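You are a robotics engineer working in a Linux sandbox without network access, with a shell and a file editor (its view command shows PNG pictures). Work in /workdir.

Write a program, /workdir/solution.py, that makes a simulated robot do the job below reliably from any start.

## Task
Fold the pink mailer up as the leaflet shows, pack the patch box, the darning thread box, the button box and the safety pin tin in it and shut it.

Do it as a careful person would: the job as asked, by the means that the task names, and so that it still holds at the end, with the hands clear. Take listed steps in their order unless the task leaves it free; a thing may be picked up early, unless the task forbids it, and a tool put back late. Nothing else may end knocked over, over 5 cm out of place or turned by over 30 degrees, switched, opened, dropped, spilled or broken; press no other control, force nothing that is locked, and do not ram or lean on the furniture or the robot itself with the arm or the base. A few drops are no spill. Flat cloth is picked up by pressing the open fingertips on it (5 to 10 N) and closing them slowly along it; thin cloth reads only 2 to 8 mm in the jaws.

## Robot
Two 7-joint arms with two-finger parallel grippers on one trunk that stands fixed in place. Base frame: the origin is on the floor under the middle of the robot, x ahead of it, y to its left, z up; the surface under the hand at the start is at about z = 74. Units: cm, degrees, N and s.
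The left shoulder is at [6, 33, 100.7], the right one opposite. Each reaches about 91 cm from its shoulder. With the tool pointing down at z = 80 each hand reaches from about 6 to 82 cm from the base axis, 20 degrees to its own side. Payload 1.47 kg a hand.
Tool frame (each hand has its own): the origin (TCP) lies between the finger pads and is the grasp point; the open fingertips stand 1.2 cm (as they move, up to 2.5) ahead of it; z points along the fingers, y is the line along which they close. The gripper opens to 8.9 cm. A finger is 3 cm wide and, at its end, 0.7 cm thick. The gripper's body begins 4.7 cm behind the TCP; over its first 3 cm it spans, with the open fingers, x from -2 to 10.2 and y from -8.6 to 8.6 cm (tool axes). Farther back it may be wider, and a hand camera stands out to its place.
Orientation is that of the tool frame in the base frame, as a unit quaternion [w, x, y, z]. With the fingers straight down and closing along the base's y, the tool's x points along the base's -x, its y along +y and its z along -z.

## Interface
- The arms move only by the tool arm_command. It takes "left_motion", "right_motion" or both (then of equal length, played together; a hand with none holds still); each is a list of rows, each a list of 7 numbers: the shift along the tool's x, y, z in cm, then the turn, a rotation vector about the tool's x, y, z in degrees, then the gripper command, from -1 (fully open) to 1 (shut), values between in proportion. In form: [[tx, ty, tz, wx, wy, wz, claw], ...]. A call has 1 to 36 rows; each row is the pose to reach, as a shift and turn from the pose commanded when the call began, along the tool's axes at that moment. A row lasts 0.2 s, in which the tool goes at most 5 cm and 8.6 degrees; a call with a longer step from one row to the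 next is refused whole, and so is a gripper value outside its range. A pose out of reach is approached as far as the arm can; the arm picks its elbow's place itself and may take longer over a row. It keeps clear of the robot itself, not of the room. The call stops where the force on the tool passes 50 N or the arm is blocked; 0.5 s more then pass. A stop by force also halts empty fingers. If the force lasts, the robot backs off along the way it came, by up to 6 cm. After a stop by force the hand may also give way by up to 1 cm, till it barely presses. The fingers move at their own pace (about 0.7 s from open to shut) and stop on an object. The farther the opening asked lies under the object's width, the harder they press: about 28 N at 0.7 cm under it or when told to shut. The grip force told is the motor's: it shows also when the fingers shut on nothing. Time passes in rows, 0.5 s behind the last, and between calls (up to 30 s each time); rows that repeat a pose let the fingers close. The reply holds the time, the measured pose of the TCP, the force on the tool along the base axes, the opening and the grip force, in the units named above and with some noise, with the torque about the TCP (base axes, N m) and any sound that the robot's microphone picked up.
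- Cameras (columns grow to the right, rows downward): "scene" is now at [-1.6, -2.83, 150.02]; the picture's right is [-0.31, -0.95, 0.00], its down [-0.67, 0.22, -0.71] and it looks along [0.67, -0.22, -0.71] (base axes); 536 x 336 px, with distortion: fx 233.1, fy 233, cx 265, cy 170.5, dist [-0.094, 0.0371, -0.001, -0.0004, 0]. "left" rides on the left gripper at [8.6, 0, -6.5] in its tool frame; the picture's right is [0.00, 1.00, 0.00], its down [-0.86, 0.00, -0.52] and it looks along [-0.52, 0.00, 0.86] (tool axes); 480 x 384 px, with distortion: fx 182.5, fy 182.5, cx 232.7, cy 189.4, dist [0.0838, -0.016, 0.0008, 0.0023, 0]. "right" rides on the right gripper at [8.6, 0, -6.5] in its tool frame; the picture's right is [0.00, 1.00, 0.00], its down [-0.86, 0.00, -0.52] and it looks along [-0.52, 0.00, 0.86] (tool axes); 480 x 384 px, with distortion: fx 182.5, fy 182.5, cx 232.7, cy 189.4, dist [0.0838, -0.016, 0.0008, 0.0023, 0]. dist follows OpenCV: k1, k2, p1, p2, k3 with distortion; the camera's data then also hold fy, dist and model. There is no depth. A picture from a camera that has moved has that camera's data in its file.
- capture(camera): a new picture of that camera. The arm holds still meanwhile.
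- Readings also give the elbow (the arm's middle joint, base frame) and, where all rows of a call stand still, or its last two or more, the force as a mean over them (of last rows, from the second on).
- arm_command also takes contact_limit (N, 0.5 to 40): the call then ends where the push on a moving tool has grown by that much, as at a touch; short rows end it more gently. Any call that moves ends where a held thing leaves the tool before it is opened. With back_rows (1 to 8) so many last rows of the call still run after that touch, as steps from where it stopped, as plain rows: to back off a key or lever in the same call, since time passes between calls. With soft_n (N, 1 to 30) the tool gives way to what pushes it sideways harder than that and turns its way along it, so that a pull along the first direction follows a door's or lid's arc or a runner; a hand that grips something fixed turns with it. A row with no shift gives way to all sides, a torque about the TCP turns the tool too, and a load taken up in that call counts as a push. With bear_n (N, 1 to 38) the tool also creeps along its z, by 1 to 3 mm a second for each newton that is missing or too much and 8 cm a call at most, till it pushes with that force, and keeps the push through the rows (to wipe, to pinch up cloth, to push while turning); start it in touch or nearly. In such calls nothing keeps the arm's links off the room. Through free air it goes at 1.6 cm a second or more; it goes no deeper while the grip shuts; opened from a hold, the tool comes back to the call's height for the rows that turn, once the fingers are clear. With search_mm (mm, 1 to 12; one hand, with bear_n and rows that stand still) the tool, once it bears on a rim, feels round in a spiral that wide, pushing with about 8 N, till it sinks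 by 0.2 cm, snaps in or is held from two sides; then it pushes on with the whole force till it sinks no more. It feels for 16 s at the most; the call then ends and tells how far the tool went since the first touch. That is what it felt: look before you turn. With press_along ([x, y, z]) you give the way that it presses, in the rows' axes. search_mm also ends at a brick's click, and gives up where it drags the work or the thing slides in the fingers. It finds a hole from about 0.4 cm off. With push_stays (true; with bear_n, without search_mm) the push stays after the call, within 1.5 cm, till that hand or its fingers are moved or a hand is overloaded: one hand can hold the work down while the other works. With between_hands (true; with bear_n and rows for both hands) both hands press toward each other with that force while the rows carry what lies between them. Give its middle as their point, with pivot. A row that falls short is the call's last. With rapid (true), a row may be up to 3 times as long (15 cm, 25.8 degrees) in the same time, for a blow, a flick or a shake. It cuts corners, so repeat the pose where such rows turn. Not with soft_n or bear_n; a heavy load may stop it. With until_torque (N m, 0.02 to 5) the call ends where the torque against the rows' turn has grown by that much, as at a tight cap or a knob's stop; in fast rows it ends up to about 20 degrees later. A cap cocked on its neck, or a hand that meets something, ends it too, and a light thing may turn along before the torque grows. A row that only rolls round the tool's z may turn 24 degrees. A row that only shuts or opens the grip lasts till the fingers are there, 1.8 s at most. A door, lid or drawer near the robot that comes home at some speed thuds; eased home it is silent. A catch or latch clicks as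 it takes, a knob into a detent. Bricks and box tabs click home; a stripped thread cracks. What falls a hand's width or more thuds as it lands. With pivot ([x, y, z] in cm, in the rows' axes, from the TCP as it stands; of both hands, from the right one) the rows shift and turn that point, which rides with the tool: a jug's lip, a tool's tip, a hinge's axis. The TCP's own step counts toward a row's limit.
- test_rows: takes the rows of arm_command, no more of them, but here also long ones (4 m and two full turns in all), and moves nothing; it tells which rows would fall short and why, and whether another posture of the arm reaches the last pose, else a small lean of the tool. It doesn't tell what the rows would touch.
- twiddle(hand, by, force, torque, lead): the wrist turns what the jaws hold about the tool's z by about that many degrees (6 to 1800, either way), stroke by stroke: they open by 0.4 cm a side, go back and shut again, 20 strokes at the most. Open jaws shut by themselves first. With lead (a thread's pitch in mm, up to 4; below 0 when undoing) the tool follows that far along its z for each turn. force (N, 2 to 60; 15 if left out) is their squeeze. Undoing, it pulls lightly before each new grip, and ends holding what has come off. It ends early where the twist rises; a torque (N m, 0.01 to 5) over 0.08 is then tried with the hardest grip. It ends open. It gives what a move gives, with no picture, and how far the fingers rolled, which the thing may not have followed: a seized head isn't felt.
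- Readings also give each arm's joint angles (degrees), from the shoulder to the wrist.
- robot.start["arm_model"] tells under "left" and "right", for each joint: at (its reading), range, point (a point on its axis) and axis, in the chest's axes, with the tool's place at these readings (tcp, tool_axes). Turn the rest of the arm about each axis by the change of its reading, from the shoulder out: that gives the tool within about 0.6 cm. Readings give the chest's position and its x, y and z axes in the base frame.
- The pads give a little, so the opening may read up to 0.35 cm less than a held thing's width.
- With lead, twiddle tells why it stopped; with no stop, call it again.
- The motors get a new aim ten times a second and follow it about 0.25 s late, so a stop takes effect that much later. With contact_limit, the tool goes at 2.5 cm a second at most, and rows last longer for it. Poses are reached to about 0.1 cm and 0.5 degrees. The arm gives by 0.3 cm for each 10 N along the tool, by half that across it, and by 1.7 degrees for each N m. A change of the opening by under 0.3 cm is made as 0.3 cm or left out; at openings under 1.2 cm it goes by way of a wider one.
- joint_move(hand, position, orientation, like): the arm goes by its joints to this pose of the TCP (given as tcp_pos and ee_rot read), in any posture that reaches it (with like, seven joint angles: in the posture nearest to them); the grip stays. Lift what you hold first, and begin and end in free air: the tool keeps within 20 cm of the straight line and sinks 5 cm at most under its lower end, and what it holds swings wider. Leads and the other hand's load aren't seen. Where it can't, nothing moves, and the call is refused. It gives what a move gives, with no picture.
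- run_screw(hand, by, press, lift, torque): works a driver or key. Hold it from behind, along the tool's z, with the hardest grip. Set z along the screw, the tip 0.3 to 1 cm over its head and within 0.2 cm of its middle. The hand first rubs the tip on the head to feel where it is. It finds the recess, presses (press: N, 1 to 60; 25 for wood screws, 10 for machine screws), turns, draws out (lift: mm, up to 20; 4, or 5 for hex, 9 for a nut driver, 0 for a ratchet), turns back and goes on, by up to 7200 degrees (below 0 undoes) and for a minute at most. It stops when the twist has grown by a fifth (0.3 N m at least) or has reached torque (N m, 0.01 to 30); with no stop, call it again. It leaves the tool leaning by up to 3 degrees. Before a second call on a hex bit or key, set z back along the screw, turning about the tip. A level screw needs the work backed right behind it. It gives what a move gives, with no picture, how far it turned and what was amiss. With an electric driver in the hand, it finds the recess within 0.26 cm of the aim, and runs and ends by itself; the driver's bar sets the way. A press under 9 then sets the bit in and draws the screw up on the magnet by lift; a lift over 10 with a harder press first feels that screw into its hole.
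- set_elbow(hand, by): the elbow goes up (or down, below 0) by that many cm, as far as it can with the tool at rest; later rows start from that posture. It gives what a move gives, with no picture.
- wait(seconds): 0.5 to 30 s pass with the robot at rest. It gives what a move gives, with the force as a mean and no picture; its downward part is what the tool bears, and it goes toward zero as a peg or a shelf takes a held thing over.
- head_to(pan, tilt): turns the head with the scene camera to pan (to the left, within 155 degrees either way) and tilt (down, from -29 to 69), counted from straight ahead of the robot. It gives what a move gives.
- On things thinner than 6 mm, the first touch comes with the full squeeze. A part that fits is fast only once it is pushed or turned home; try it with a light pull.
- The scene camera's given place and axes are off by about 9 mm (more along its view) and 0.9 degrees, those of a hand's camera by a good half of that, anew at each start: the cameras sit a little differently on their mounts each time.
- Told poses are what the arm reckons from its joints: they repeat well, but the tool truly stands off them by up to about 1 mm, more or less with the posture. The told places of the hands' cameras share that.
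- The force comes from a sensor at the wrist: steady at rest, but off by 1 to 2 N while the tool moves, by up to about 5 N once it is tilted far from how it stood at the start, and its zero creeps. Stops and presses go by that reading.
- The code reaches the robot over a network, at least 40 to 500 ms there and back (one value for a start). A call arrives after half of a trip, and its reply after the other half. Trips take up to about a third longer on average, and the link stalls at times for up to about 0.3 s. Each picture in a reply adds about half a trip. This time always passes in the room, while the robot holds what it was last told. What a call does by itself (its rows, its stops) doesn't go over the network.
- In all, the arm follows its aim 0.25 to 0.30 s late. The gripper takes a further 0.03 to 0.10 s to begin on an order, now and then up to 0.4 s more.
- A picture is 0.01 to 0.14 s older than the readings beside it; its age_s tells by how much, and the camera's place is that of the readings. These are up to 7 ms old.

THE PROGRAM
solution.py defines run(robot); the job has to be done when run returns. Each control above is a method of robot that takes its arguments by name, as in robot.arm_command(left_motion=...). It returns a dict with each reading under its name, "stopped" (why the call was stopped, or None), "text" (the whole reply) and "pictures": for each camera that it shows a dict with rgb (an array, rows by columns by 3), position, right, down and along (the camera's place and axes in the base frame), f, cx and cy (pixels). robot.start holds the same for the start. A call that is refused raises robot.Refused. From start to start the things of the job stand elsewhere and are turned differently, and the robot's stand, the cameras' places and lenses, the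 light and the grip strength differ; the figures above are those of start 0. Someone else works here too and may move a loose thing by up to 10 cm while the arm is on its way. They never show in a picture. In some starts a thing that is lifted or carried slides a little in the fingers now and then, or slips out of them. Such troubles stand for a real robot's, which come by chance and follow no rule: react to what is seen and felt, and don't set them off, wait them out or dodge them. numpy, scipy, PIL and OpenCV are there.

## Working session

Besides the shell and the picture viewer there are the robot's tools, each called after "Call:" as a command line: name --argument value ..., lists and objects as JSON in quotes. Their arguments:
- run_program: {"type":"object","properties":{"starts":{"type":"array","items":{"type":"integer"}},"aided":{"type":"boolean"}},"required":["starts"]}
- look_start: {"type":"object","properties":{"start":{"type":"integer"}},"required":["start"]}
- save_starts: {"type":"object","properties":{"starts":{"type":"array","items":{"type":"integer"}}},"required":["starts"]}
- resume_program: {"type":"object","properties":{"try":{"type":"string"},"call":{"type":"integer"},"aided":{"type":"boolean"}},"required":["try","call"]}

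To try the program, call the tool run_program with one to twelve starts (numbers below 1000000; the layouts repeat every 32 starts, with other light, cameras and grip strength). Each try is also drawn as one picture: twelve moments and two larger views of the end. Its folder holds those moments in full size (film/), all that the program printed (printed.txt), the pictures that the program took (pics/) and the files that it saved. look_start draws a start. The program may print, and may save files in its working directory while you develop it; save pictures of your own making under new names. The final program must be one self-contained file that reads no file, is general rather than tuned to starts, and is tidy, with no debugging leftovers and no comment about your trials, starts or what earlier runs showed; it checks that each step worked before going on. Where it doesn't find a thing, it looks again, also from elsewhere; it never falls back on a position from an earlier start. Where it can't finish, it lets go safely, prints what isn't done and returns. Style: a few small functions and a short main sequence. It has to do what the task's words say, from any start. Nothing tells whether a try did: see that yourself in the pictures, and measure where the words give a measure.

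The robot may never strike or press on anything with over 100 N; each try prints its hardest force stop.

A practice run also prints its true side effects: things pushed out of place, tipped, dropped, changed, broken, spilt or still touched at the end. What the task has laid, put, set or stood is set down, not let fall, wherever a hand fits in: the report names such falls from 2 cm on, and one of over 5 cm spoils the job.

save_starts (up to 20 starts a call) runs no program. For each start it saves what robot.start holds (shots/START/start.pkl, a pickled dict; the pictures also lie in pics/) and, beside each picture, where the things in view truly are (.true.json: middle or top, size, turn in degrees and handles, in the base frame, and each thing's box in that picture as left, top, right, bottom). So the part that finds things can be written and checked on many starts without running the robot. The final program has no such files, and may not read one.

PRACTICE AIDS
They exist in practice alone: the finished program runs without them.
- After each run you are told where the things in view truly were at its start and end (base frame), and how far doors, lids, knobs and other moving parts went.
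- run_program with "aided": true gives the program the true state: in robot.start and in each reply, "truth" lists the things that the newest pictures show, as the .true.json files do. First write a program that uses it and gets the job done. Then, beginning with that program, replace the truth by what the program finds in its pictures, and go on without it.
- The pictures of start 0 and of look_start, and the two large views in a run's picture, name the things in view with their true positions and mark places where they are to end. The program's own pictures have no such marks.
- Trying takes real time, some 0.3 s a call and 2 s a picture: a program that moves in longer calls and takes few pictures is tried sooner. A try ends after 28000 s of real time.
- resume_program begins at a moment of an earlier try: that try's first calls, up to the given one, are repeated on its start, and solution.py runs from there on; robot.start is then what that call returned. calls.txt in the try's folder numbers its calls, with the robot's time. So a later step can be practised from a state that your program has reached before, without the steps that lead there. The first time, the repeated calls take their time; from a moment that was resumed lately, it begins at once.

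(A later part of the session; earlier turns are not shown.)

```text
truly, at the start (base frame, cm): pink mailer middle [51.8, -5.0, 74.1], turned -90.0 degrees; patch box middle [60.6, 33.1, 74.8], turned 17.0 degrees; pink mailer inside top [52.2, -5.0, 74.3], turned -90.0 degrees; darning thread box middle [49.6, -35.6, 74.8], turned -172.0 degrees; button box middle [47.4, 32.9, 74.8], turned 1.0 degrees; safety pin tin middle [60.4, -34.4, 74.8], turned -56.0 degrees; pink mailer right inner wall middle [51.8, -26.5, 74.1], turned to 0.0 degrees (shut 90.0, open 0.0); pink mailer right wall top middle [51.8, -22.4, 74.1], turned to 0.0 degrees (shut 90.0, open 0.0); pink mailer right front ear middle [43.0, -16.3, 74.1], turned to -0.0 degrees (shut 90.0, open 0.0); pink mailer right outer wall middle [51.8, -18.2, 74.1], turned to -0.0 degrees (shut 90.0, open 0.0); pink mailer left inner wall middle [51.8, 16.5, 74.1], turned to 0.0 degrees (shut 90.0, open 0.0); pink mailer left wall top middle [51.8, 12.4, 74.1], turned to 0.0 degrees (shut 90.0, open 0.0); pink mailer left front ear middle [42.9, 6.3, 74.1], turned to -0.0 degrees (shut 90.0, open 0.0); pink mailer left outer wall middle [51.8, 8.2, 74.1], turned to -0.0 degrees (shut 90.0, open 0.0); pink mailer right back ear middle [60.7, -16.3, 74.1], turned to 0.0 degrees (shut 90.0, open 0.0); pink mailer front wall middle [42.8, -5.0, 74.1], turned to -0.0 degrees (shut 90.0, open 0.0)
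truly, at the end (base frame, cm): pink mailer right wall top middle [45.6, -10.2, 81.9], turned to 89.5 degrees (shut 90.0, open 0.0); pink mailer left wall top middle [48.0, 7.7, 81.9], turned to 87.8 degrees (shut 90.0, open 0.0); pink mailer right outer wall middle [45.6, -10.5, 78.0], turned to 89.7 degrees (shut 90.0, open 0.0); pink mailer right lid wing middle [46.1, -9.2, 78.8], turned to 93.5 degrees (shut 90.0, open 0.0); pink mailer right inner wall middle [45.7, -9.8, 78.1], turned to 90.0 degrees (shut 90.0, open 0.0); pink mailer left outer wall middle [48.0, 8.1, 78.0], turned to 89.7 degrees (shut 90.0, open 0.0); pink mailer left lid wing middle [48.1, 6.7, 78.8], turned to 93.1 degrees (shut 90.0, open 0.0); pink mailer left inner wall middle [47.9, 7.3, 78.1], turned to 91.6 degrees (shut 90.0, open 0.0); pink mailer lid middle [46.8, -1.2, 81.6], turned to 91.5 degrees (shut 90.0, open 0.0); pink mailer front wall middle [41.7, -0.6, 78.0], turned to 89.3 degrees (shut 90.0, open 0.0); pink mailer tuck flap middle [42.0, -0.6, 77.9], turned to 88.2 degrees (shut 90.0, open 0.0); pink mailer back wall middle [51.8, -1.9, 78.0], turned to 91.0 degrees (shut 90.0, open 0.0)
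truly, parts that move: pink mailer right inner wall turns from 90 (shut) to 0 (open) degrees: 0 at the start, 0 to 109.8 on the way, 90 at the end; pink mailer right wall top turns from 90 (shut) to 0 (open) degrees: 0 at the start, -0.9 to 98.1 on the way, 89.5 at the end; pink mailer right front ear turns from 90 (shut) to 0 (open) degrees: -0 at the start, -25.9 to 148.2 on the way, 89.5 at the end; pink mailer right outer wall turns from 90 (shut) to 0 (open) degrees: -0 at the start, -0 to 90.3 on the way, 89.7 at the end; pink mailer left inner wall turns from 90 (shut) to 0 (open) degrees: 0 at the start, 0 to 105.9 on the way, 91.6 at the end; pink mailer left wall top turns from 90 (shut) to 0 (open) degrees: 0 at the start, 0 to 96.8 on the way, 87.8 at the end; pink mailer left front ear turns from 90 (shut) to 0 (open) degrees: -0 at the start, -25.9 to 150.3 on the way, 89.5 at the end; pink mailer left outer wall turns from 90 (shut) to 0 (open) degrees: -0 at the start, -0 to 90.3 on the way, 89.7 at the end
The mailer is folded, packed and shut.

start 1010: the program ran to its end; ended at 1080 s after 522 calls; force stops 0; side effects: none; picture: runs/072_start1010/film.png
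truly, at the start (base frame, cm): pink mailer middle [68.7, 1.2, 74.1], turned 52.0 degrees; patch box middle [66.4, 39.7, 74.8], turned 4.0 degrees; pink mailer inside top [68.4, 1.5, 74.3], turned 52.0 degrees; darning thread box middle [56.1, -38.0, 74.8], turned 40.0 degrees; button box middle [48.2, 43.6, 74.8], turned 57.0 degrees; safety pin tin middle [68.5, -38.6, 74.8], turned -67.0 degrees; pink mailer right lid wing middle [61.5, 20.8, 74.1], turned to 0.0 degrees (shut 90.0, open 0.0); pink mailer tuck flap middle [47.9, 17.4, 74.1], turned to -0.0 degrees (shut 90.0, open 0.0); pink mailer lid middle [54.6, 12.2, 74.1], turned to -0.0 degrees (shut 90.0, open 0.0); pink mailer right back ear middle [68.6, 15.6, 74.1], turned to 0.0 degrees (shut 90.0, open 0.0); pink mailer left inner wall middle [55.5, -15.7, 74.1], turned to 0.0 degrees (shut 90.0, open 0.0); pink mailer left wall top middle [58.0, -12.5, 74.1], turned to 0.0 degrees (shut 90.0, open 0.0); pink mailer back wall middle [61.6, 6.8, 74.1], turned to -0.0 degrees (shut 90.0, open 0.0); pink mailer left back ear middle [54.8, -2.2, 74.1], turned to 0.0 degrees (shut 90.0, open 0.0); pink mailer left outer wall middle [60.6, -9.2, 74.1], turned to -0.0 degrees (shut 90.0, open 0.0); pink mailer right wall top middle [79.4, 14.9, 74.1], turned to 0.0 degrees (shut 90.0, open 0.0)
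truly, at the end (base frame, cm): pink mailer right wall top middle [49.5, -9.7, 81.9], turned to 86.6 degrees (shut 90.0, open 0.0); pink mailer left wall top middle [50.2, 8.4, 81.9], turned to 87.1 degrees (shut 90.0, open 0.0); pink mailer right front ear middle [46.6, -9.5, 77.9], turned to 89.5 degrees (shut 90.0, open 0.0); pink mailer right outer wall middle [49.5, -10.0, 78.0], turned to 89.7 degrees (shut 90.0, open 0.0); pink mailer right lid wing middle [49.8, -8.7, 78.8], turned to 92.5 degrees (shut 90.0, open 0.0); pink mailer right inner wall middle [49.5, -9.3, 78.1], turned to 92.9 degrees (shut 90.0, open 0.0); pink mailer left outer wall middle [50.2, 8.7, 78.0], turned to 89.7 degrees (shut 90.0, open 0.0); pink mailer left lid wing middle [50.5, 7.4, 78.8], turned to 93.7 degrees (shut 90.0, open 0.0); pink mailer left inner wall middle [50.2, 8.0, 78.1], turned to 92.4 degrees (shut 90.0, open 0.0); pink mailer lid middle [49.9, -0.7, 81.6], turned to 91.5 degrees (shut 90.0, open 0.0); pink mailer front wall middle [44.7, -0.5, 78.0], turned to 89.3 degrees (shut 90.0, open 0.0); pink mailer tuck flap middle [45.0, -0.5, 77.9], turned to 88.2 degrees (shut 90.0, open 0.0); pink mailer back wall middle [55.0, -0.8, 78.0], turned to 91.0 degrees (shut 90.0, open 0.0)
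truly, parts that move: pink mailer right lid wing turns from 90 (shut) to 0 (open) degrees: 0 at the start, 0 to 159.5 on the way, 92.5 at the end; pink mailer tuck flap turns from 90 (shut) to 0 (open) degrees: -0 at the start, -0.5 to 125 on the way, 88.2 at the end; pink mailer lid turns from 90 (shut) to 0 (open) degrees: -0 at the start, -0.9 to 91.5 on the way, 91.5 at the end; pink mailer right back ear turns from 90 (shut) to 0 (open) degrees: 0 at the start, -56.6 to 146.9 on the way, 89.5 at the end; pink mailer left inner wall turns from 90 (shut) to 0 (open) degrees: 0 at the start, 0 to 109.7 on the way, 92.4 at the end; pink mailer left wall top turns from 90 (shut) to 0 (open) degrees: 0 at the start, 0 to 94.2 on the way, 87.1 at the end; pink mailer back wall turns from 90 (shut) to 0 (open) degrees: -0 at the start, -0 to 159.4 on the way, 91 at the end; pink mailer left back ear turns from 90 (shut) to 0 (open) degrees: 0 at the start, -68.5 to 145.9 on the way, 89.5 at the end
An item slipped out of the fingers.
Trouble trying to pack the darning thread box: it is not in the box.
The mailer is folded, packed and shut.

start 1011: the program ran to its end; ended at 868 s after 420 calls; force stops 0; side effects: none; picture: runs/072_start1011/film.png
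truly, at the start (base frame, cm): pink mailer middle [46.8, 5.0, 74.1], turned -90.0 degrees; patch box middle [56.3, 35.4, 74.8], turned 68.0 degrees; pink mailer inside top [47.2, 5.0, 74.3], turned -90.0 degrees; darning thread box middle [42.7, -28.8, 74.8], turned -16.0 degrees; button box middle [43.5, 37.6, 74.8], turned 9.0 degrees; safety pin tin middle [53.8, -26.7, 74.8], turned 160.0 degrees; pink mailer right front ear middle [37.9, -6.3, 74.1], turned to -0.0 degrees (shut 90.0, open 0.0); pink mailer right outer wall middle [46.8, -8.2, 74.1], turned to -0.0 degrees (shut 90.0, open 0.0); pink mailer right wall top middle [46.8, -12.4, 74.1], turned to 0.0 degrees (shut 90.0, open 0.0); pink mailer left wall top middle [46.8, 22.4, 74.1], turned to 0.0 degrees (shut 90.0, open 0.0); pink mailer left front ear middle [37.9, 16.3, 74.1], turned to -0.0 degrees (shut 90.0, open 0.0); pink mailer left outer wall middle [46.8, 18.2, 74.1], turned to -0.0 degrees (shut 90.0, open 0.0); pink mailer right inner wall middle [46.8, -16.5, 74.1], turned to 0.0 degrees (shut 90.0, open 0.0); pink mailer left inner wall middle [46.8, 26.5, 74.1], turned to 0.0 degrees (shut 90.0, open 0.0); pink mailer front wall middle [37.8, 5.0, 74.1], turned to -0.0 degrees (shut 90.0, open 0.0); pink mailer right back ear middle [55.7, -6.3, 74.1], turned to 0.0 degrees (shut 90.0, open 0.0)
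truly, at the end (base frame, cm): pink mailer right wall top middle [45.4, -5.9, 81.9], turned to 88.1 degrees (shut 90.0, open 0.0); pink mailer left wall top middle [46.8, 12.1, 81.9], turned to 86.1 degrees (shut 90.0, open 0.0); pink mailer right outer wall middle [45.4, -6.2, 78.0], turned to 89.7 degrees (shut 90.0, open 0.0); pink mailer right lid wing middle [45.8, -4.9, 78.8], turned to 93.9 degrees (shut 90.0, open 0.0); pink mailer right inner wall middle [45.5, -5.5, 78.1], turned to 91.4 degrees (shut 90.0, open 0.0); pink mailer left outer wall middle [46.8, 12.4, 78.0], turned to 89.7 degrees (shut 90.0, open 0.0); pink mailer left lid wing middle [47.0, 11.2, 78.8], turned to 92.2 degrees (shut 90.0, open 0.0); pink mailer left inner wall middle [46.8, 11.7, 78.1], turned to 93.3 degrees (shut 90.0, open 0.0); pink mailer lid middle [46.1, 3.1, 81.6], turned to 91.5 degrees (shut 90.0, open 0.0); pink mailer front wall middle [40.9, 3.5, 78.0], turned to 89.3 degrees (shut 90.0, open 0.0); pink mailer tuck flap middle [41.2, 3.5, 77.9], turned to 88.2 degrees (shut 90.0, open 0.0); pink mailer back wall middle [51.2, 2.7, 78.0], turned to 91.0 degrees (shut 90.0, open 0.0)
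truly, parts that move: pink mailer right front ear turns from 90 (shut) to 0 (open) degrees: -0 at the start, -24.3 to 150.7 on the way, 89.5 at the end; pink mailer right outer wall turns from 90 (shut) to 0 (open) degrees: -0 at the start, -0 to 90.3 on the way, 89.7 at the end; pink mailer right wall top turns from 90 (shut) to 0 (open) degrees: 0 at the start, -1 to 98.1 on the way, 88.1 at the end; pink mailer left wall top turns from 90 (shut) to 0 (open) degrees: 0 at the start, 0 to 97.5 on the way, 86.1 at the end; pink mailer left front ear turns from 90 (shut) to 0 (open) degrees: -0 at the start, -24.3 to 149.5 on the way, 89.5 at the end; pink mailer left outer wall turns from 90 (shut) to 0 (open) degrees: -0 at the start, -0 to 90.3 on the way, 89.7 at the end; pink mailer right inner wall turns from 90 (shut) to 0 (open) degrees: 0 at the start, 0 to 109.6 on the way, 91.4 at the end; pink mailer left inner wall turns from 90 (shut) to 0 (open) degrees: 0 at the start, 0 to 109.8 on the way, 93.3 at the end
The mailer is folded, packed and shut.
```

```bash
cd /workdir; cmp solution.py final.py && echo same; wc solution.py; ls runs | tail -15; ls runs/072_start1008 runs/072_start1008/film; ls runs/072_start1008/pics | tail -20
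```

```text
same
 1001  6143 45274 solution.py
071_start73
071_start77
071_start90
072_start1000
072_start1001
072_start1002
072_start1003
072_start1004
072_start1005
072_start1006
072_start1007
072_start1008
072_start1009
072_start1010
072_start1011
runs/072_start1008:
calls.txt
film
film.png
pics
printed.txt
solution.py

runs/072_start1008/film:
00_0s.png
01_36s.png
02_63s.png
03_100s.png
04_149s.png
05_214s.png
06_272s.png
07_390s.png
08_540s.png
09_701s.png
10_779s.png
11_877s.png
418_right.json
418_right.png
420_left.json
420_left.png
437_left.json
437_left.png
438_right.json
438_right.png
454_left.json
454_left.png
455_right.json
455_right.png
472_left.json
472_left.png
473_right.json
473_right.png
500_left.json
500_left.png
501_right.json
501_right.png
```

```bash
cd /workdir; sed -n 1,420p solution.py
```

```text
"""Fold the pink mailer as its leaflet shows, pack the four items in it and shut it.

Lengths are in cm and angles in degrees. Places on the mailer are given in its own frame: the origin lies on the
table under the middle of its base, x points toward the lid and y to the side of the hand that does the work.
"""
import re
from collections import namedtuple
from contextlib import suppress

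import cv2
import numpy as np
from scipy.ndimage import map_coordinates
from scipy.optimize import least_squares
from scipy.spatial.transform import Rotation

TABLE = 74.0
DOWN = np.diag([-1.0, 1.0, -1.0])
UP = np.eye(7)[2]
POSTURE = (0, -10, 0, 130, 20, 65, -80)
OVER_BLANK, BEFORE_BOX = (-1, 25, 19, 0, 35, 270), (-10, 17, 19, 0, 30, 270)


class Failed(Exception):
    """A step did not have its effect."""


def check(condition, trouble):
    if not condition:
        raise Failed(trouble)


def turn(axis, degrees):
    return Rotation.from_euler(axis, degrees, degrees=True).as_matrix()


def cs(degrees):
    return np.array([np.cos(np.radians(degrees)), np.sin(np.radians(degrees))])


def wrapped(degrees):
    return (degrees + 180) % 360 - 180


def fingertip(width):
    """How far the fingertips stand ahead of the TCP at this opening."""
    link = np.arccos((width / 2 - 0.9) / 5.5) - np.radians(49.85)
    return 1.2 + 3.5465 * np.sin(link) + 4.2039 * (np.cos(link) - 1)


def attitude(lean_x, lean_y, spin):
    """Tool axes with the wrist leaning toward +x and +y and the camera at the bearing spin."""
    return Rotation.from_rotvec([-lean_y, lean_x, 0], degrees=True).as_matrix() @ turn('z', spin - 180) @ DOWN


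def tool_pose(way):
    axes = attitude(*way[3:6])
    return way[:3] - axes[:, 2] * fingertip(way[6]), axes


class Hand:
    """One arm. A waypoint is (fingertip x, y, z, lean x, lean y, spin, opening)."""

    def __init__(self, cell, name):
        self.cell, self.name = cell, name
        self.side = 1 if name == 'left' else -1
        self.opening = float(self.read('width'))

    def read(self, key):
        return np.array(self.cell.last[f'{self.name}_{key}'], float)

    def pose(self):
        return self.read('tcp_pos'), Rotation.from_quat(np.roll(self.read('ee_rot'), -1)).as_matrix()

    def here(self):
        """The measured pose as a waypoint in the base frame, with the opening last asked."""
        place, axes = self.pose()
        up = -axes[:2, 2]
        lean = up / max(np.linalg.norm(up), 1e-9) * np.degrees(np.arccos(np.clip(-axes[2, 2], -1, 1)))
        flat = attitude(*lean, 0).T @ axes
        spin = np.degrees(np.arctan2(-flat[1, 0], flat[0, 0]))
        wound = self.side * (self.read('joint angles')[6] + 350)
        spin += 360 * round((wound - spin) / 360)
        return np.array([*(place + axes[:, 2] * fingertip(self.opening)), *lean, spin, self.opening])

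    def height(self):
        return self.here()[2] - TABLE

    def way(self, frame, x, y, z, lean_x, lean_y, spin, width):
        """A waypoint given in a frame on the table, with y and spin counted toward this hand's own side."""
        flat = turn('z', frame[2])[:2, :2]
        return np.array([*(frame[:2] + flat @ [x, self.side * y]), TABLE + z,
                         *(flat @ [lean_x, self.side * lean_y]), frame[2] + self.side * spin, width])

    def steps(self, ways, speed):
        """Waypoints one row apart, along straight legs from here through these."""
        out, last = [], self.here()
        for way in ways:
            shift = np.linalg.norm(tool_pose(way)[0] - tool_pose(last)[0]) / speed
            count = int(max(1, np.ceil(max(shift, np.linalg.norm((way - last)[3:6]) / 7.5))))
            out += [last + (way - last) * k / count for k in range(1, count + 1)]
            last = way
        return out

    def rows(self, ways):
        place, axes = self.pose()
        rows = []
        for way in ways:
            to_place, to_axes = tool_pose(way)
            twist = Rotation.from_matrix(axes.T @ to_axes).as_rotvec(degrees=True)
            rows.append([*(axes.T @ (to_place - place)), *twist, np.clip(1 - 2 * way[6] / 8.9, -1, 1)])
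        return np.array(rows).tolist()

    def follow(self, ways, speed=4.0, **options):
        """Play the waypoints at that many cm a row; tells whether a touch ended the move."""
        todo = self.steps(ways, speed)
        while todo:
            part = (todo + todo[-1:])[:36]
            reply = self.cell.call('arm_command', **{f'{self.name}_motion': self.rows(part)}, **options)
            stop = reply['stopped'] or ''
            row = re.search(r'in row (\d+)', stop)
            done = max(int(row[1]) - 2, 0) if row else len(part)
            self.opening = part[:done + 1][-1][6]
            if 'as was asked' in stop:
                return True
            check(not stop or 'left the tool' in stop, stop)
            todo = self.steps(todo[done:], 4.0)
        check(options or np.linalg.norm((self.here() - ways[-1])[:3]) < 4, f'the {self.name} hand fell short')
        return False

    def go(self, *spots, speed=4.0, **options):
        """Follow waypoints given in the mailer's frame."""
        return self.follow([self.way(self.cell.frame, *spot) for spot in spots], speed, **options)

    def bear(self, ways, force, along=(0, 0, -1), **options):
        """Follow the waypoints while pushing with that force along a direction of the base frame."""
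        self.follow(ways, 1.0, bear_n=force, press_along=(self.pose()[1].T @ along).tolist(), **options)

    def press(self, force):
        """Bear straight down and ease off any side load; the push stays until the hand moves again."""
        self.bear([self.here()] * 4, force, push_stays=True)
        for _ in range(6):
            way = self.here()
            way[:2] += self.read('contact_force')[:2] / 12
            self.bear([way] * 4, force, push_stays=True)
            if self.read('contact_force')[2] > 0.6 * force:
                return
        raise Failed(f'the {self.name} hand finds nothing to bear on')

    def open(self, width, lift=0.1):
        """Open the fingers where they are."""
        way = self.here() + lift * UP
        way[:3] += self.pose()[1][:, 2] * (fingertip(width) - fingertip(self.opening))
        way[6] = width
        self.follow([way] * 3)

    def rise(self, height):
        if self.height() < height - 1:
            self.follow([self.here() + (height - self.height()) * UP])

    def park(self, higher=0):
        """Wait beside the mailer, the camera looking at it and the elbow over the shoulder."""
        way = self.way(self.cell.frame, *self.cell.lookout, self.opening) + higher * UP
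        if abs(self.here() - way).max() > 3:
            self.rise(14)
            place, axes = tool_pose(way)
            reply = self.cell.call('joint_move', hand=self.name, position=place.tolist(), like=POSTURE,
                                   orientation=np.roll(Rotation.from_matrix(axes).as_quat(), 1).tolist())
            check(not reply['stopped'], reply['stopped'])

    def view(self):
        return self.cell.view(self.name)


class Cell:
    """The robot, and what is known of the mailer: its frame (x, y, yaw), its outline and where to see that from."""

    def __init__(self, robot):
        self.robot, self.last, self.clicks = robot, robot.start, 0
        self.hands = self.left, self.right = Hand(self, 'left'), Hand(self, 'right')
        self.left.other, self.right.other = self.right, self.left
        self.mounts = {camera: np.zeros(6) for camera in ('left', 'right', 'scene')}
        self.frame, self.outline, self.lookout = np.array([50.0, 0, 0]), BLANK, OVER_BLANK

    def call(self, control, **arguments):
        try:
            self.last = {**self.last, **getattr(self.robot, control)(**arguments)}
        except self.robot.Refused as refusal:
            raise Failed(f'a move was refused: {refusal}') from None
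        self.clicks += 'click' in self.last['text']
        return self.last

    def wait(self, seconds):
        self.call('wait', seconds=seconds)

    def view(self, camera):
        return View(self.call('capture', camera=camera)['pictures'][camera], self.mounts[camera])


# ---------------------------------------------------------------- seeing

Shape = namedtuple('Shape', 'tint points normals heights')
PINK, SHADED_PINK = (0.15, 0.32), (0.22, 0.27)


def shape(tint, *edges):
    """An outline to look for. Each edge is (x0, y0, x1, y1, height), with the thing on its right."""
    points, normals, heights = [], [], []
    for *ends, height in edges:
        first, second = np.reshape(ends, (2, 2))
        length = np.linalg.norm(second - first)
        for share in np.linspace(0, 1, int(length / 0.6) + 3)[1:-1]:
            points.append(first + share * (second - first))
            normals.append((second - first)[::-1] * [-1, 1] / length)
            heights.append(height)
    return Shape(np.array(tint), np.array(points), np.array(normals), np.array(heights))


def mirrored(edges):
    return [(x1, -y1, x0, -y0, height) for x0, y0, x1, y1, height in edges]


def prism(tint, corners, height):
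    return shape(tint, *[(*corners[k - 1], *corners[k], height) for k in range(len(corners))])


def block(tint, length, width, height):
    return prism(tint, np.array([(1, 1), (1, -1), (-1, -1), (-1, 1)]) * (length / 2, width / 2), height)


def placed(points, poses):
    """Points of a thing's own frame as seen from the base frame, for one pose (x, y, yaw) or many."""
    poses = np.asarray(poses, float)[..., None, :]
    cos, sin = cs(poses[..., 2])
    x, y = np.moveaxis(points, -1, 0)
    return np.stack([poses[..., 0] + cos * x - sin * y, poses[..., 1] + sin * x + cos * y], -1)


def grid(*axes):
    return np.stack(np.meshgrid(*axes, indexing='ij'), -1).reshape(-1, len(axes))


class View:
    """A picture. Colours are kept as log red/green, log blue/green and log green, less those of the table."""

    def __init__(self, picture, mount):
        self.picture, self.mount = picture, mount
        logs = np.log(cv2.GaussianBlur(np.float32(picture['rgb']), (0, 0), 0.6) + 4)
        self.colours = np.dstack([logs[..., 0] - logs[..., 1], logs[..., 2] - logs[..., 1], logs[..., 1]])
        seen = self.colour(grid(np.arange(35, 80), np.arange(-50, 50)), 0)
        brown = seen[(seen[:, 0] - seen[:, 1] > 0.38) & (seen[:, 1] > -0.7) & (seen[:, 0] < 0.45)]
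        if len(brown) > 20:
            self.colours -= np.median(brown[brown[:, 1] < np.percentile(brown[:, 1], 15) + 0.18], 0)
        else:
            self.colours -= (0.21, -0.3, 4.6)

    def camera(self):
        """Place and axes of the camera, corrected by how it sits on its mount."""
        axes = np.transpose([self.picture[key] for key in ('right', 'down', 'along')])
        return (self.picture['position'] + axes @ self.mount[:3],
                axes @ Rotation.from_rotvec(self.mount[3:], degrees=True).as_matrix())

    def rays(self, spots, height):
        place, axes = self.camera()
        level = np.broadcast_to(TABLE + height, spots.shape[:-1])[..., None]
        return (np.concatenate([spots, level], -1) - place) @ axes

    def colour(self, spots, height):
        """The colours seen at these x, y and heights over the table; NaN where out of view."""
        rays, lens = self.rays(spots, height), self.picture
        x, y = np.moveaxis(rays[..., :2] / np.maximum(rays[..., 2:], 1e-3), -1, 0)
        k1, k2, p1, p2, _ = lens['dist']
        r = np.minimum(x * x + y * y, 4)
        gain = 1 + k1 * r + k2 * r * r
        column = lens['cx'] + lens['f'] * (x * gain + 2 * p1 * x * y + p2 * (r + 2 * x * x))
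        row = lens['cy'] + lens['fy'] * (y * gain + 2 * p2 * x * y + p1 * (r + 2 * y * y))
        return np.stack([map_coordinates(self.colours[..., k], [row, column], order=1, cval=np.nan)
                         for k in range(3)], -1)

    def outline(self, thing, poses):
        """Points, normals and heights of the silhouette: a side that faces the camera shows its foot."""
        points = placed(thing.points, poses)
        normals = placed(thing.points + thing.normals, poses) - points
        facing = ((self.camera()[0][:2] - points) * normals).sum(-1) > 0
        return points, normals, np.where(facing, 0.1, thing.heights)


def is_table(colour, within=0.15):
    return (np.hypot(colour[..., 0], colour[..., 1]) < within) & (colour[..., 2] > -1.3)


def is_tinted(colour, tint):
    along = colour[..., :2] @ tint / np.dot(tint, tint)
    off = np.linalg.norm(colour[..., :2] - along[..., None] * tint, axis=-1) / np.linalg.norm(tint)
    return (along > 0.6) & (along < 2) & (off < 0.6 * along) & (colour[..., 2] > -1.3)


def belonging(colour, tint):
    """1 where the colour is this tint, less where glare may hide it or wash it out, else 0."""
    glare = (colour[..., 2] > 0.15) & (colour[..., 0] < 0) | is_tinted(colour, 0.6 * tint)
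    return np.maximum(is_tinted(colour, tint), 0.6 * (glare & ~is_table(colour)))


def search(views, thing, poses):
    """Those of these poses at which most of the outline has the thing's colour within and table without, best first."""
    inner = placed(0.8 * thing.points[::len(thing.points) // 3], poses)
    poses = poses[np.any([is_tinted(view.colour(inner, thing.heights.mean()), thing.tint) for view in views], (0, 2))]
    few = Shape(thing.tint, *[part[::1 + len(part) // 40] for part in thing[1:]])
    margin = 0.4 + 0.03 * abs(thing.points).max()
    score = 0
    for view in views:
        points, normals, heights = view.outline(few, poses)
        score += (belonging(view.colour(points - margin * normals, heights), thing.tint)
                  * is_table(view.colour(points + margin * normals, heights))).mean(1)
    return poses[np.argsort(-score)[:100]]


def edges(view, thing, pose, reach):
    """Where the picture shows the outline, within reach of this pose: camera rays, heights and point numbers."""
    points, normals, heights = view.outline(thing, pose)
    steps = np.linspace(reach, -reach - 0.5, 48)
    colours = view.colour(points[:, None] + steps[:, None] * normals[:, None], heights[:, None])
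    outside = colours[:, :4].mean(1)
    share = (colours - outside[:, None])[..., :2] @ thing.tint / (thing.tint @ thing.tint)
    first, each = (share > 0.5).argmax(1), np.arange(len(points))
    deeper = first + int(np.ceil(0.45 / (steps[0] - steps[1])))
    good = is_table(outside) & (first > 3) & (deeper < 48) & is_tinted(colours[each, deeper % 48], thing.tint)
    each, first = each[good], first[good]
    over = (share[each, first] - 0.5) / (share[each, first] - share[each, first - 1])
    offset = steps[first] + np.nan_to_num(over) * (steps[0] - steps[1])
    return view.rays(points[each] + offset[:, None] * normals[each], heights[each]), heights[each], each


def misfit(view, thing, pose, rays, heights, each):
    place, axes = view.camera()
    rays = rays @ axes.T
    hits = place[:2] + rays[:, :2] * ((TABLE + heights - place[2]) / rays[:, 2])[:, None]
    own = (hits - pose[:2]) @ turn('z', pose[2])[:2, :2]
    return ((own - thing.points[each]) * thing.normals[each]).sum(1)


def fit(views, thing, pose, mounts=()):
    """Refine a pose, and with it these camera mounts. Also tells which points agree in which view."""
    def errors(values):
        for k, mount in enumerate(mounts):
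            mount[:] = values[3 + 6 * k:9 + 6 * k]
        parts = [misfit(view, thing, values[:3], *seen) for view, seen in zip(views, found)]
        return np.concatenate([*parts, 0.02 * (values[:3] - pose), 0.1 * values[3:]])

    values = np.concatenate([pose, *mounts])
    for reach in (2.5, 1.5, 0.8, 0.8):
        found = [edges(view, thing, values[:3], reach) for view in views]
        values = least_squares(errors, values, loss='cauchy', f_scale=reach / 8).x
    errors(values)
    agreeing = np.zeros((len(views), len(thing.points)), bool)
    for row, view, seen in zip(agreeing, views, found):
        row[seen[2]] = abs(misfit(view, thing, values[:3], *seen)) < 0.3
    return values[:3], agreeing


def spot(views, thing, poses):
    """The pose of a thing in these views, near one of these poses, or None."""
    fits = [fit(views, thing, pose) for pose in search(views, thing, poses)[:3]]
    if fits:
        pose, agreeing = max(fits, key=lambda found: found[1].sum())
        if agreeing.any(0).mean() > 0.1 + 0.23 * len(views):
            return np.array([*pose[:2], wrapped(pose[2])])


def likeness(view, item, poses, blur):
    """How much of an item's top and foot falls on edges of the picture and has the item's colour within."""
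    points, normals, heights = view.outline(item, poses)
    steps = [view.colour(points + blur * normals, height) - view.colour(points - blur * normals, height)
             for height in (heights, item.heights)]
    sharp = np.tanh(2.5 * np.nan_to_num(np.linalg.norm(steps, axis=-1))).mean(0)
    return (sharp * belonging(view.colour(points - max(blur, 0.3) * normals, item.heights), item.tint)).mean(1)


def spot_item(view, item, poses):
    """The pose of an item that lies on the table, near one of these poses, or None."""
    poses = search([view], item, poses)
    if len(poses):
        pose, best = poses[likeness(view, item, poses, 0.6).argmax()], []
        for blur in (0.6, 0.25, 0.12):
            poses = pose + blur / 3 * grid(range(-6, 7), range(-6, 7), range(-120, 121, 15))
            scores = likeness(view, item, poses, blur)
            pose = poses[scores.argmax()]
            best.append(scores.max())
        points, normals, heights = view.outline(item, pose)
        if np.mean(best[1:]) > 0.49 and is_table(view.colour(points + 0.6 * normals, heights), 0.25).mean() > 0.5:
            return pose


# Edges that show while the mailer is flat, while its sides are still flat, and once it stands.
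CHAIN = [(-5.3, 14.4, -5.3, 17, 0.3), (-4.9, 17.8, -4.6, 25.2, 0.3), (-4.5, 25.3, -1.4, 25.3, 0.3),
         (1.4, 25.3, 4.5, 25.3, 0.3), (4.6, 25.2, 4.9, 17.8, 0.3), (5.3, 17, 5.3, 14.4, 0.3)]
FLAPS = [(-12.8, 1.3, -12.8, 8.8, 0.3), (-10.9, 13.7, -5.8, 13.7, 0.3), (5.8, 13.7, 10.9, 13.7, 0.3),
         (23.2, 7.75, 27.8, 7.75, 0.3), (29.85, 5.7, 29.85, 0, 0.3)]
FACE = [(-5.28, -9, -5.28, -1.5, 7.8), (-5.28, 1.5, -5.28, 9, 7.8)]
FLANK = [(-5.2, 9.47, 5, 9.47, 7.85)]
BLANK = shape(PINK, *CHAIN, *FLAPS, *mirrored(CHAIN + FLAPS))
CHAINS = shape(PINK, *CHAIN, *mirrored(CHAIN))
HALF_BOX = shape(PINK, *FACE, *FLANK, *mirrored(CHAIN))
BOX = shape(SHADED_PINK, *FACE, *FLANK, *mirrored(FLANK))

ITEMS = {
    'patch box': block((-0.42, 0.68), 9.0, 5.2, 1.6),
    'darning thread box': block((-0.75, -0.1), 8.5, 5.0, 1.7),
    'button box': block((-0.16, 0.23), 7.0, 4.4, 1.6),
    'safety pin tin': prism((-0.02, -0.95), 2.42 * cs(np.arange(0, -360, -15)).T, 1.6),
}

NEARBY = grid(np.arange(-12, 12.1, 1.5), np.arange(-12, 12.1, 1.5), np.arange(-30, 31, 5))
ANYWHERE = grid(np.arange(30, 80, 2), np.arange(-30, 31, 2), np.arange(-180, 180, 6))


def locate(c, poses, hands):
    """Look at the mailer with these hands, if need be from higher up. Gives its pose and the views."""
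    for higher in (0, 9):
        for hand in hands:
            hand.park(higher)
```

```bash
cd /workdir; sed -n 420,720p solution.py
```

```text
            hand.park(higher)
        views = [hand.view() for hand in hands]
        pose = spot(views, c.outline, poses)
        if pose is not None:
            return pose, views
    raise Failed('the mailer is not in sight')


def look(c, hands=None):
    """Take up the mailer's frame anew. Gives the views of these hands, or of both."""
    c.frame, views = locate(c, c.frame + NEARBY, hands or c.hands)
    return views


def pink_at(c, view, xs, ys, height):
    """The share of these points of the mailer's frame at which the view shows card."""
    colours = view.colour(placed(grid(xs, ys), c.frame), height)
    return (is_tinted(colours, PINK) | is_tinted(colours, SHADED_PINK)).mean()


# ---------------------------------------------------------------- laying the blank square

# The blank's centre of friction, its radius of friction, and edges to push on: (x, y, way x, way y).
MIDDLE, SPREAD = np.array([4.0, 0.0]), 15
PUSH_AT = [(-12.8, 3, 1, 0), (-12.8, 7.5, 1, 0), (-9.5, 13.7, 0, -1), (9.5, 13.7, 0, -1), (-5.3, 16.2, 1, 0),
           (5.3, 16.2, -1, 0), (-4.7, 23, 1, 0), (4.7, 23, -1, 0), (3, 25.3, 0, -1), (26.3, 7.75, 0, -1),
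           (29.85, 1, -1, 0)]
SURVEY = [(-8, 5, 22, 0, 0, 180), (-4, 10, 26, 0, 30, 270), (-8, 8, 24, -25, 0, 360), (0, 22, 14, 0, 35, 270)]


def stand_by(c, blank):
    """Set the frame that the hands wait in to where they see this blank well."""
    middle = placed([MIDDLE], blank)[0]
    c.frame = np.array([np.clip(middle[0], 47, 55), np.clip(middle[1], -10, 10), 0])


def survey(c):
    """Look at the blank from several sides, which also tells how the hand cameras sit. Gives pose and views."""
    sightings = (spot([c.view(camera)], BLANK, ANYWHERE) for camera in ('scene', 'left', 'right'))
    stand_by(c, next((pose for pose in sightings if pose is not None), np.zeros(3)))
    blank, views = locate(c, ANYWHERE, c.hands)
    stand_by(c, blank)
    for hand in c.hands:
        for place in SURVEY:
            hand.go((*place, 8.9))
            views.append(hand.view())
        hand.park()
    blank, agreeing = fit(views, BLANK, blank, [c.mounts['left'], c.mounts['right']])
    check(agreeing.mean(1).min() > 0.15, 'the blank moved while it was looked at')
    return blank, views


def clear_space(views, blank):
    """The near, far, right and left bounds of the bare table round the blank."""
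    spots = grid(np.arange(15, 105), np.arange(-60, 60))
    colours = np.array([view.colour(spots, 0) for view in views])
    taken = ~(is_table(colours) | is_tinted(colours, PINK)).any(0)
    x, y = spots[cv2.medianBlur(np.uint8(taken).reshape(90, -1), 3).ravel() > 0].T
    middle = placed([MIDDLE], blank)[0]
    near = x[(abs(y - middle[1]) < 18) & (x < middle[0] - 10)].max(initial=15) + 0.5
    far = x[(abs(y - middle[1]) < 18) & (x > middle[0] + 10)].min(initial=105) - 0.5
    beside = y[(x > near + 4) & (x < far - 8)] - middle[1]
    return (near, far, middle[1] + beside[beside < -15].max(initial=-45),
            middle[1] + beside[beside > 15].min(initial=45))


def work_place(space):
    """In good reach, with most of the front wall on the table and room for the hands at both sides."""
    near, far, right, left = space
    room = max((left - right) / 2 - 31, 0)
    return np.array([max(near + 10.5, min(46, far - 34)), np.clip(0, *((left + right) / 2 + [-room, room])), 0])


def pushed(poses, pushes):
    """Where the blank comes to lie; a push is (x, y, way x, way y, length) in the blank's own frame."""
    x, y, way_x, way_y, length = np.moveaxis(pushes, -1, 0)
    lever = (x - MIDDLE[0]) * way_y - y * way_x
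    slide = length * SPREAD ** 2 / (SPREAD ** 2 + lever ** 2)
    swing = slide * lever / SPREAD ** 2
    shift = MIDDLE[0] * (1 - np.exp(1j * swing)) + slide * (way_x + 1j * way_y) * np.exp(0.5j * swing)
    shift = shift * np.exp(1j * np.radians(poses[..., 2]))
    return poses + np.stack(np.broadcast_arrays(shift.real, shift.imag, np.degrees(swing)), -1)


def best_push(blank, goal, space):
    """The first of the two pushes on its edges that bring the blank nearest to the goal."""
    near, far, right, left = space
    half = np.array([(*edge, length) for edge in PUSH_AT for length in (1, 2, 3.5, 5.5, 8, 11)])
    pushes = np.vstack([half, half * [1, -1, 1, -1, 1]])

    def after(poses):
        ends = pushed(poses[..., None, :], pushes)
        first = placed(pushes[:, :2] - 2.6 * pushes[:, 2:4], poses)
        last = placed(pushes[:, None, :2], ends)[..., 0, :]
        x, y = np.moveaxis(first, -1, 0)
        reach = np.linalg.norm([first, last] - np.stack([6 + 0 * y, 33 * np.sign(y)], -1), axis=-1).max(0)
        barred = (x < near) | (x > far - 10) | (y < right + 2) | (y > left - 2) | (reach > 68.5)
        x, y = np.moveaxis(placed(BLANK.points[::8], ends), -1, 0)
        middle = placed([MIDDLE], ends)[..., 0, :]
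        crowding = np.max([2 * (x - far + 3), right - y, y - left], (0, -1)).clip(0)
        crowding += (near + 13 - middle[..., 0]).clip(0)
        miss = np.linalg.norm(middle - placed([MIDDLE], goal), axis=-1)
        return ends, miss + 0.2 * abs(wrapped(ends[..., 2] - goal[2])) + 2 * crowding + 100 * barred

    ends, first = after(blank)
    return pushes[(0.4 * first + np.minimum(after(ends)[1].min(1), first)).argmin()]


def push_blank(c, blank, push):
    """Set shut fingers on the table behind an edge and push it along."""
    poses = pushed(blank, push * [[1, 1, 1, 1, share] for share in (0, 0, 0.33, 0.67, 1, 1)])
    finger = np.array([placed([push[:2] - back * push[2:4]], pose)[0]
                       for back, pose in zip((2.6, 1.5, 1.5, 1.5, 1.5, 2), poses)])
    hand = c.left if finger[0, 1] > 0 else c.right
    spins = hand.side * (poses[:, 2] + np.degrees(np.arctan2(push[3], push[2])))
    spins += (spins.mean() - 215) % 180 + 215 - spins.mean()
    path = [hand.way([*place, 0], 0, 0, 0.1, 0, 0, spin, 0) for place, spin in zip(finger, spins)]
    hand.follow([path[0] + 8 * UP, path[0] + 1.5 * UP])
    if not hand.follow(path[:1], 0.5, contact_limit=8) or hand.height() < 0.2:
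        hand.follow(path[1:], 0.5, contact_limit=20)


def lay_square(c):
    """Push the blank by its edges until it lies square in front of the robot."""
    blank, views = survey(c)
    space = clear_space(views, blank)
    goal = work_place(space)
    for _ in range(25):
        if abs(goal - blank)[:2].max() < 1.6 and abs(wrapped(blank[2])) < 4:
            c.frame = np.array([*blank[:2], wrapped(blank[2])])
            return
        push_blank(c, blank, best_push(blank, goal, space))
        blank, _ = locate(c, ANYWHERE, c.hands)
        stand_by(c, blank)
    raise Failed('the blank does not come to lie square')


# ---------------------------------------------------------------- front and back walls

# How far the creases round the base lie from its middle, and the height of the walls.
FRONT, BACK, SIDE, RIM = 5.13, 5.16, 9.32, 7.85
HOLD = (0, 35, 270)


def pin(hand, x, y, width, force=32):
    """Hold the flat card down with open fingers."""
    hand.rise(10)
    hand.go((x, y, 10, *HOLD, width))
    hand.go((x, y, 3, *HOLD, width), (x, y, 1.7, *HOLD, width), speed=2.5)
    hand.press(force)


def lift_front_edge(hand):
    """Swing front wall and base up by the friction of one pad and lay them back; their creases keep a bend."""
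    def place(advance, z):
        return (-8.355 + advance + 17.8 - np.sqrt(17.8 ** 2 - z ** 2), 3, z + 0.2, -2.6, 0, 270, 8.9)

    inward = np.array([*cs(hand.cell.frame[2]), 0])
    touch = hand.way(hand.cell.frame, *place(0, 0))
    for lower in (0, 0.1, 0.2):
        hand.go(place(-3.6, 9))
        hand.go(place(-1.3, 2), place(-1.2, -lower), speed=1.5)
        hand.bear([hand.way(hand.cell.frame, *place(-1.2, 0.07 - lower))] * 14, 8, inward)
        start = (hand.here() - touch)[:3] @ inward
        hand.go(*[place(start + 0.15 * min(z, 1) + 0.01 * z, z) for z in (0.2, 0.4, 0.7, *range(1, 13))])
        held = hand.read('contact_force') @ inward < -2.5
        hand.go(*[place(start, z) for z in (12, 10, 8, 6, 4)], place(-2.5, 4), speed=2)
        if held:
            return
    raise Failed('the front edge does not come up')


def behind_front(angle, y):
    """Shut fingers against the outer face of the front wall when it stands at this angle."""
    x, z = np.array([-FRONT, 0.15]) + 6.3 * cs(180 - angle) + 0.6 * cs(270 - angle)
    return (x, y, max(z, 0.7), -40, 0, 270, 0)


def behind_lid(angle, radius=21.5):
    """Shut fingers against the outer face of back wall and lid when they stand at this angle."""
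    x, z = np.array([BACK, 0.15]) + radius * cs(angle) + (0.3 + 1.5 * cs(angle)[1]) * cs(angle - 90)
    return (x, np.interp(angle, [15, 30], [6, 4]), max(z, 0.7), np.interp(angle, [10, 40], [-12, 0]),
            np.interp(angle, [5, 25, 100, 130], [45, 80, 80, 15]), 360, 0)


def start_back_crease(c):
    """Bend the back crease a little, so that a finger gets under front wall and lid."""
    c.left.go((-12, 8, 14, -2.6, 0, 270, 8.9))
    pin(c.right, 9.3, 0, 4.5)
    c.outline = CHAINS
    lift_front_edge(c.left)


def start_front_crease(c):
    hand = c.left
    hand.go((-16, 3, max(hand.height(), 6), -40, 0, 270, 0), (-16, 3, 6, -40, 0, 270, 0),
            (-14.5, 3, 0.7, -40, 0, 270, 0), behind_front(0, 3))
    pin(hand.other, 0, 3, 2, 24)
    hand.go(*[behind_front(angle, 3) for angle in range(10, 81, 10)], speed=1.5)
    bending = hand.read('contact_force')
    hand.go(behind_front(50, 3), (-15, 3, 7, -40, 0, 270, 0))
    check(np.linalg.norm(bending - hand.read('contact_force')) > 1.2, 'the finger missed the front wall')
    hand.go((-12, 12, 16, 0, 0, 270, 0))


def raise_back(c):
    """Bend the back wall so far over that it springs back to upright."""
    hand = c.left
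    if hand.other.height() > 3:
        pin(hand.other, 0, 3, 2, 24)
    look(c, [hand])
    hand.go((10, 22, 16, 0, 45, 360, 0), (26, 13, 10, -12, 45, 360, 0), (26, 10, 0.7, -12, 45, 360, 0), behind_lid(0))
    hand.go(*[behind_lid(angle) for angle in range(10, 71, 10)], speed=2)
    hand.go(*[behind_lid(angle) for angle in range(60, 19, -10)])
    view, = look(c, [hand.other])
    check(pink_at(c, view, [25], [-5, -3, -1], 6.5) > 0.5 or pink_at(c, view, [25], [-5, -3, -1], 0) < 0.5,
          'the finger missed the lid')
    pin(hand.other, 0, 20, 8)
    hand.go(*[behind_lid(angle) for angle in range(30, 131, 10)], behind_lid(134), speed=2)
    hand.go(behind_lid(133, 8), (1.2, 4, 5.5, 0, 15, 360, 0), speed=2)
    hand.go((0.4, 4, 3.2, 0, 15, 360, 0), speed=0.5)
    for _ in range(14):
        hand.follow([hand.here() + max(2.9 - hand.height(), -0.25 * (hand.read('contact_force')[2] < 21)) * UP])
    hand.go(behind_lid(130, 9), *[behind_lid(angle) for angle in range(130, 69, -10)],
            (14, 20, 22, 0, 45, 360, 0), speed=2)
    check(min(pink_at(c, view, [17, 18], [0], 0) for view in look(c)) < 0.6, 'the back wall does not stand')


def raise_front(c):
    """Bend the front wall so far over that it springs back to upright."""
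    hand = c.left
    pin(hand.other, 0, 20, 8)
    hand.go((-14, 14, 16, -10, 0, 270, 0), (-15, -3, 9, -40, 0, 270, 0), (-14.5, -3, 1.5, -40, 0, 270, 0),
            behind_front(10, -3))
    hand.go(*[behind_front(angle, -3) for angle in range(20, 146, 5)], speed=1.5)
    hand.press(13)
    c.wait(10)
    hand.go(*[behind_front(angle, -3) for angle in range(130, 59, -10)], (-12, 6, 12, -40, 0, 270, 0),
            (-8, 22, 16, *HOLD, 0))
    check(max(pink_at(c, view, [-8.5], [-5, 0, 5], 0) for view in look(c)) < 0.5, 'the front wall does not stand')


# ---------------------------------------------------------------- ears and side walls

def pinch_front(hand):
    """Hold the box by its front wall, upright and down on the table."""
    hand.go((-FRONT - 0.5, 14, 16, *HOLD, 6), (-FRONT - 0.5, 4.3, 14, *HOLD, 6))
    hand.go((-FRONT - 0.5, 4.3, 5, *HOLD, 6), (-FRONT, 4.3, 5, *HOLD, 3), speed=2)
    hand.go(*[(-FRONT, 4.3, 5, *HOLD, width) for width in (2, 1.5, 1, 0.5, 0, 0, 0)])
    check(0.15 < hand.read('width') < 0.5, 'the front wall is not between the fingers')
    hand.press(7)


def fold_ear(hand, end):
    """Push the ear at this end (-1 front, 1 back) far into the box, so that it springs back to square."""
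    pose = (0, 45, 540, 0)
    path = [(11, 15), (11, 11.2), (9.2, 11.7)] if end > 0 else [(9.5, 15), (9, 12.3)]
    path += [(FRONT + 1.5, 9.46) + 3.6 * cs(90 + angle) + 0.15 * cs(angle) for angle in range(-24, 76, 12)]
    path += [(1.7, 9.6), (1.6, 7.5), (1.6, 6.1)]
    spots = [(end * x, y, 1.1, *pose) for x, y in path]
    hand.go((end * 10, 19, 6, *pose), spots[0])
    hand.go(*spots[1:], speed=1)
    hand.cell.wait(3)
    hand.go((end * 1.6, 12, 1.5, *pose), (end * 1.6, 18, 5, *pose), speed=2)


def fold_ears(c, hand):
    pinch_front(hand.other)
    hand.go((-8, 22, 16, 0, 45, 360, 0), (-8, 22, 16, 0, 45, 540, 0))
    for end in (-1, 1):
        fold_ear(hand, end)
    hand.go((-4, 22, 16, 0, 45, 540, 0), (-4, 22, 16, 0, 45, 360, 0))
    hand.other.open(5)
    view = look(c)[c.hands.index(hand)]
    check(pink_at(c, view, [-5.9, 6.4], hand.side * np.array([11, 12]), 0) < 0.3, 'an ear still sticks out')


def behind_side(angle):
    """Fingers against the outer face of the inner side wall, which rolls over the outer one from 90 degrees on."""
    hinge, radius = ((SIDE, 0.15), 13.3) if angle <= 90 else ((SIDE, RIM), 5.6)
    pose = (np.interp(angle, [60, 100], [0, -10]), np.interp(angle, [60, 100, 150], [40, 10, 0]),
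            np.interp(angle, [60, 120], [270, 180]))
    width = np.interp(angle, [120, 180], [0, 6])
    normal = cs(angle - 90)
    gap = 0.15 + abs(normal @ attitude(*pose)[1:, :2]) @ [1.5, 0.65]
    y, z = hinge + radius * cs(angle) + gap * normal
    return (-1, y + width / 2, z, *pose, width)


def press_tabs(hand):
    """Press on the top of a side wall with the roots of the fingers; tells whether it went down all the way."""
    hand.go(*[(-0.3, 9, hand.height() + 0.1, -10, 0, 180, 2)] * 3)
    hand.go((-0.3, 9, 2.2, -10, 0, 180, 2))
    hand.bear([hand.here()] * 8, 12)
    down = hand.height() < 1.45
    hand.open(3.5, 0.5)
    return down


def latch_side(hand):
    """Squeeze the inner wall against the outer one, deeper each time, until its tabs click into the base."""
```

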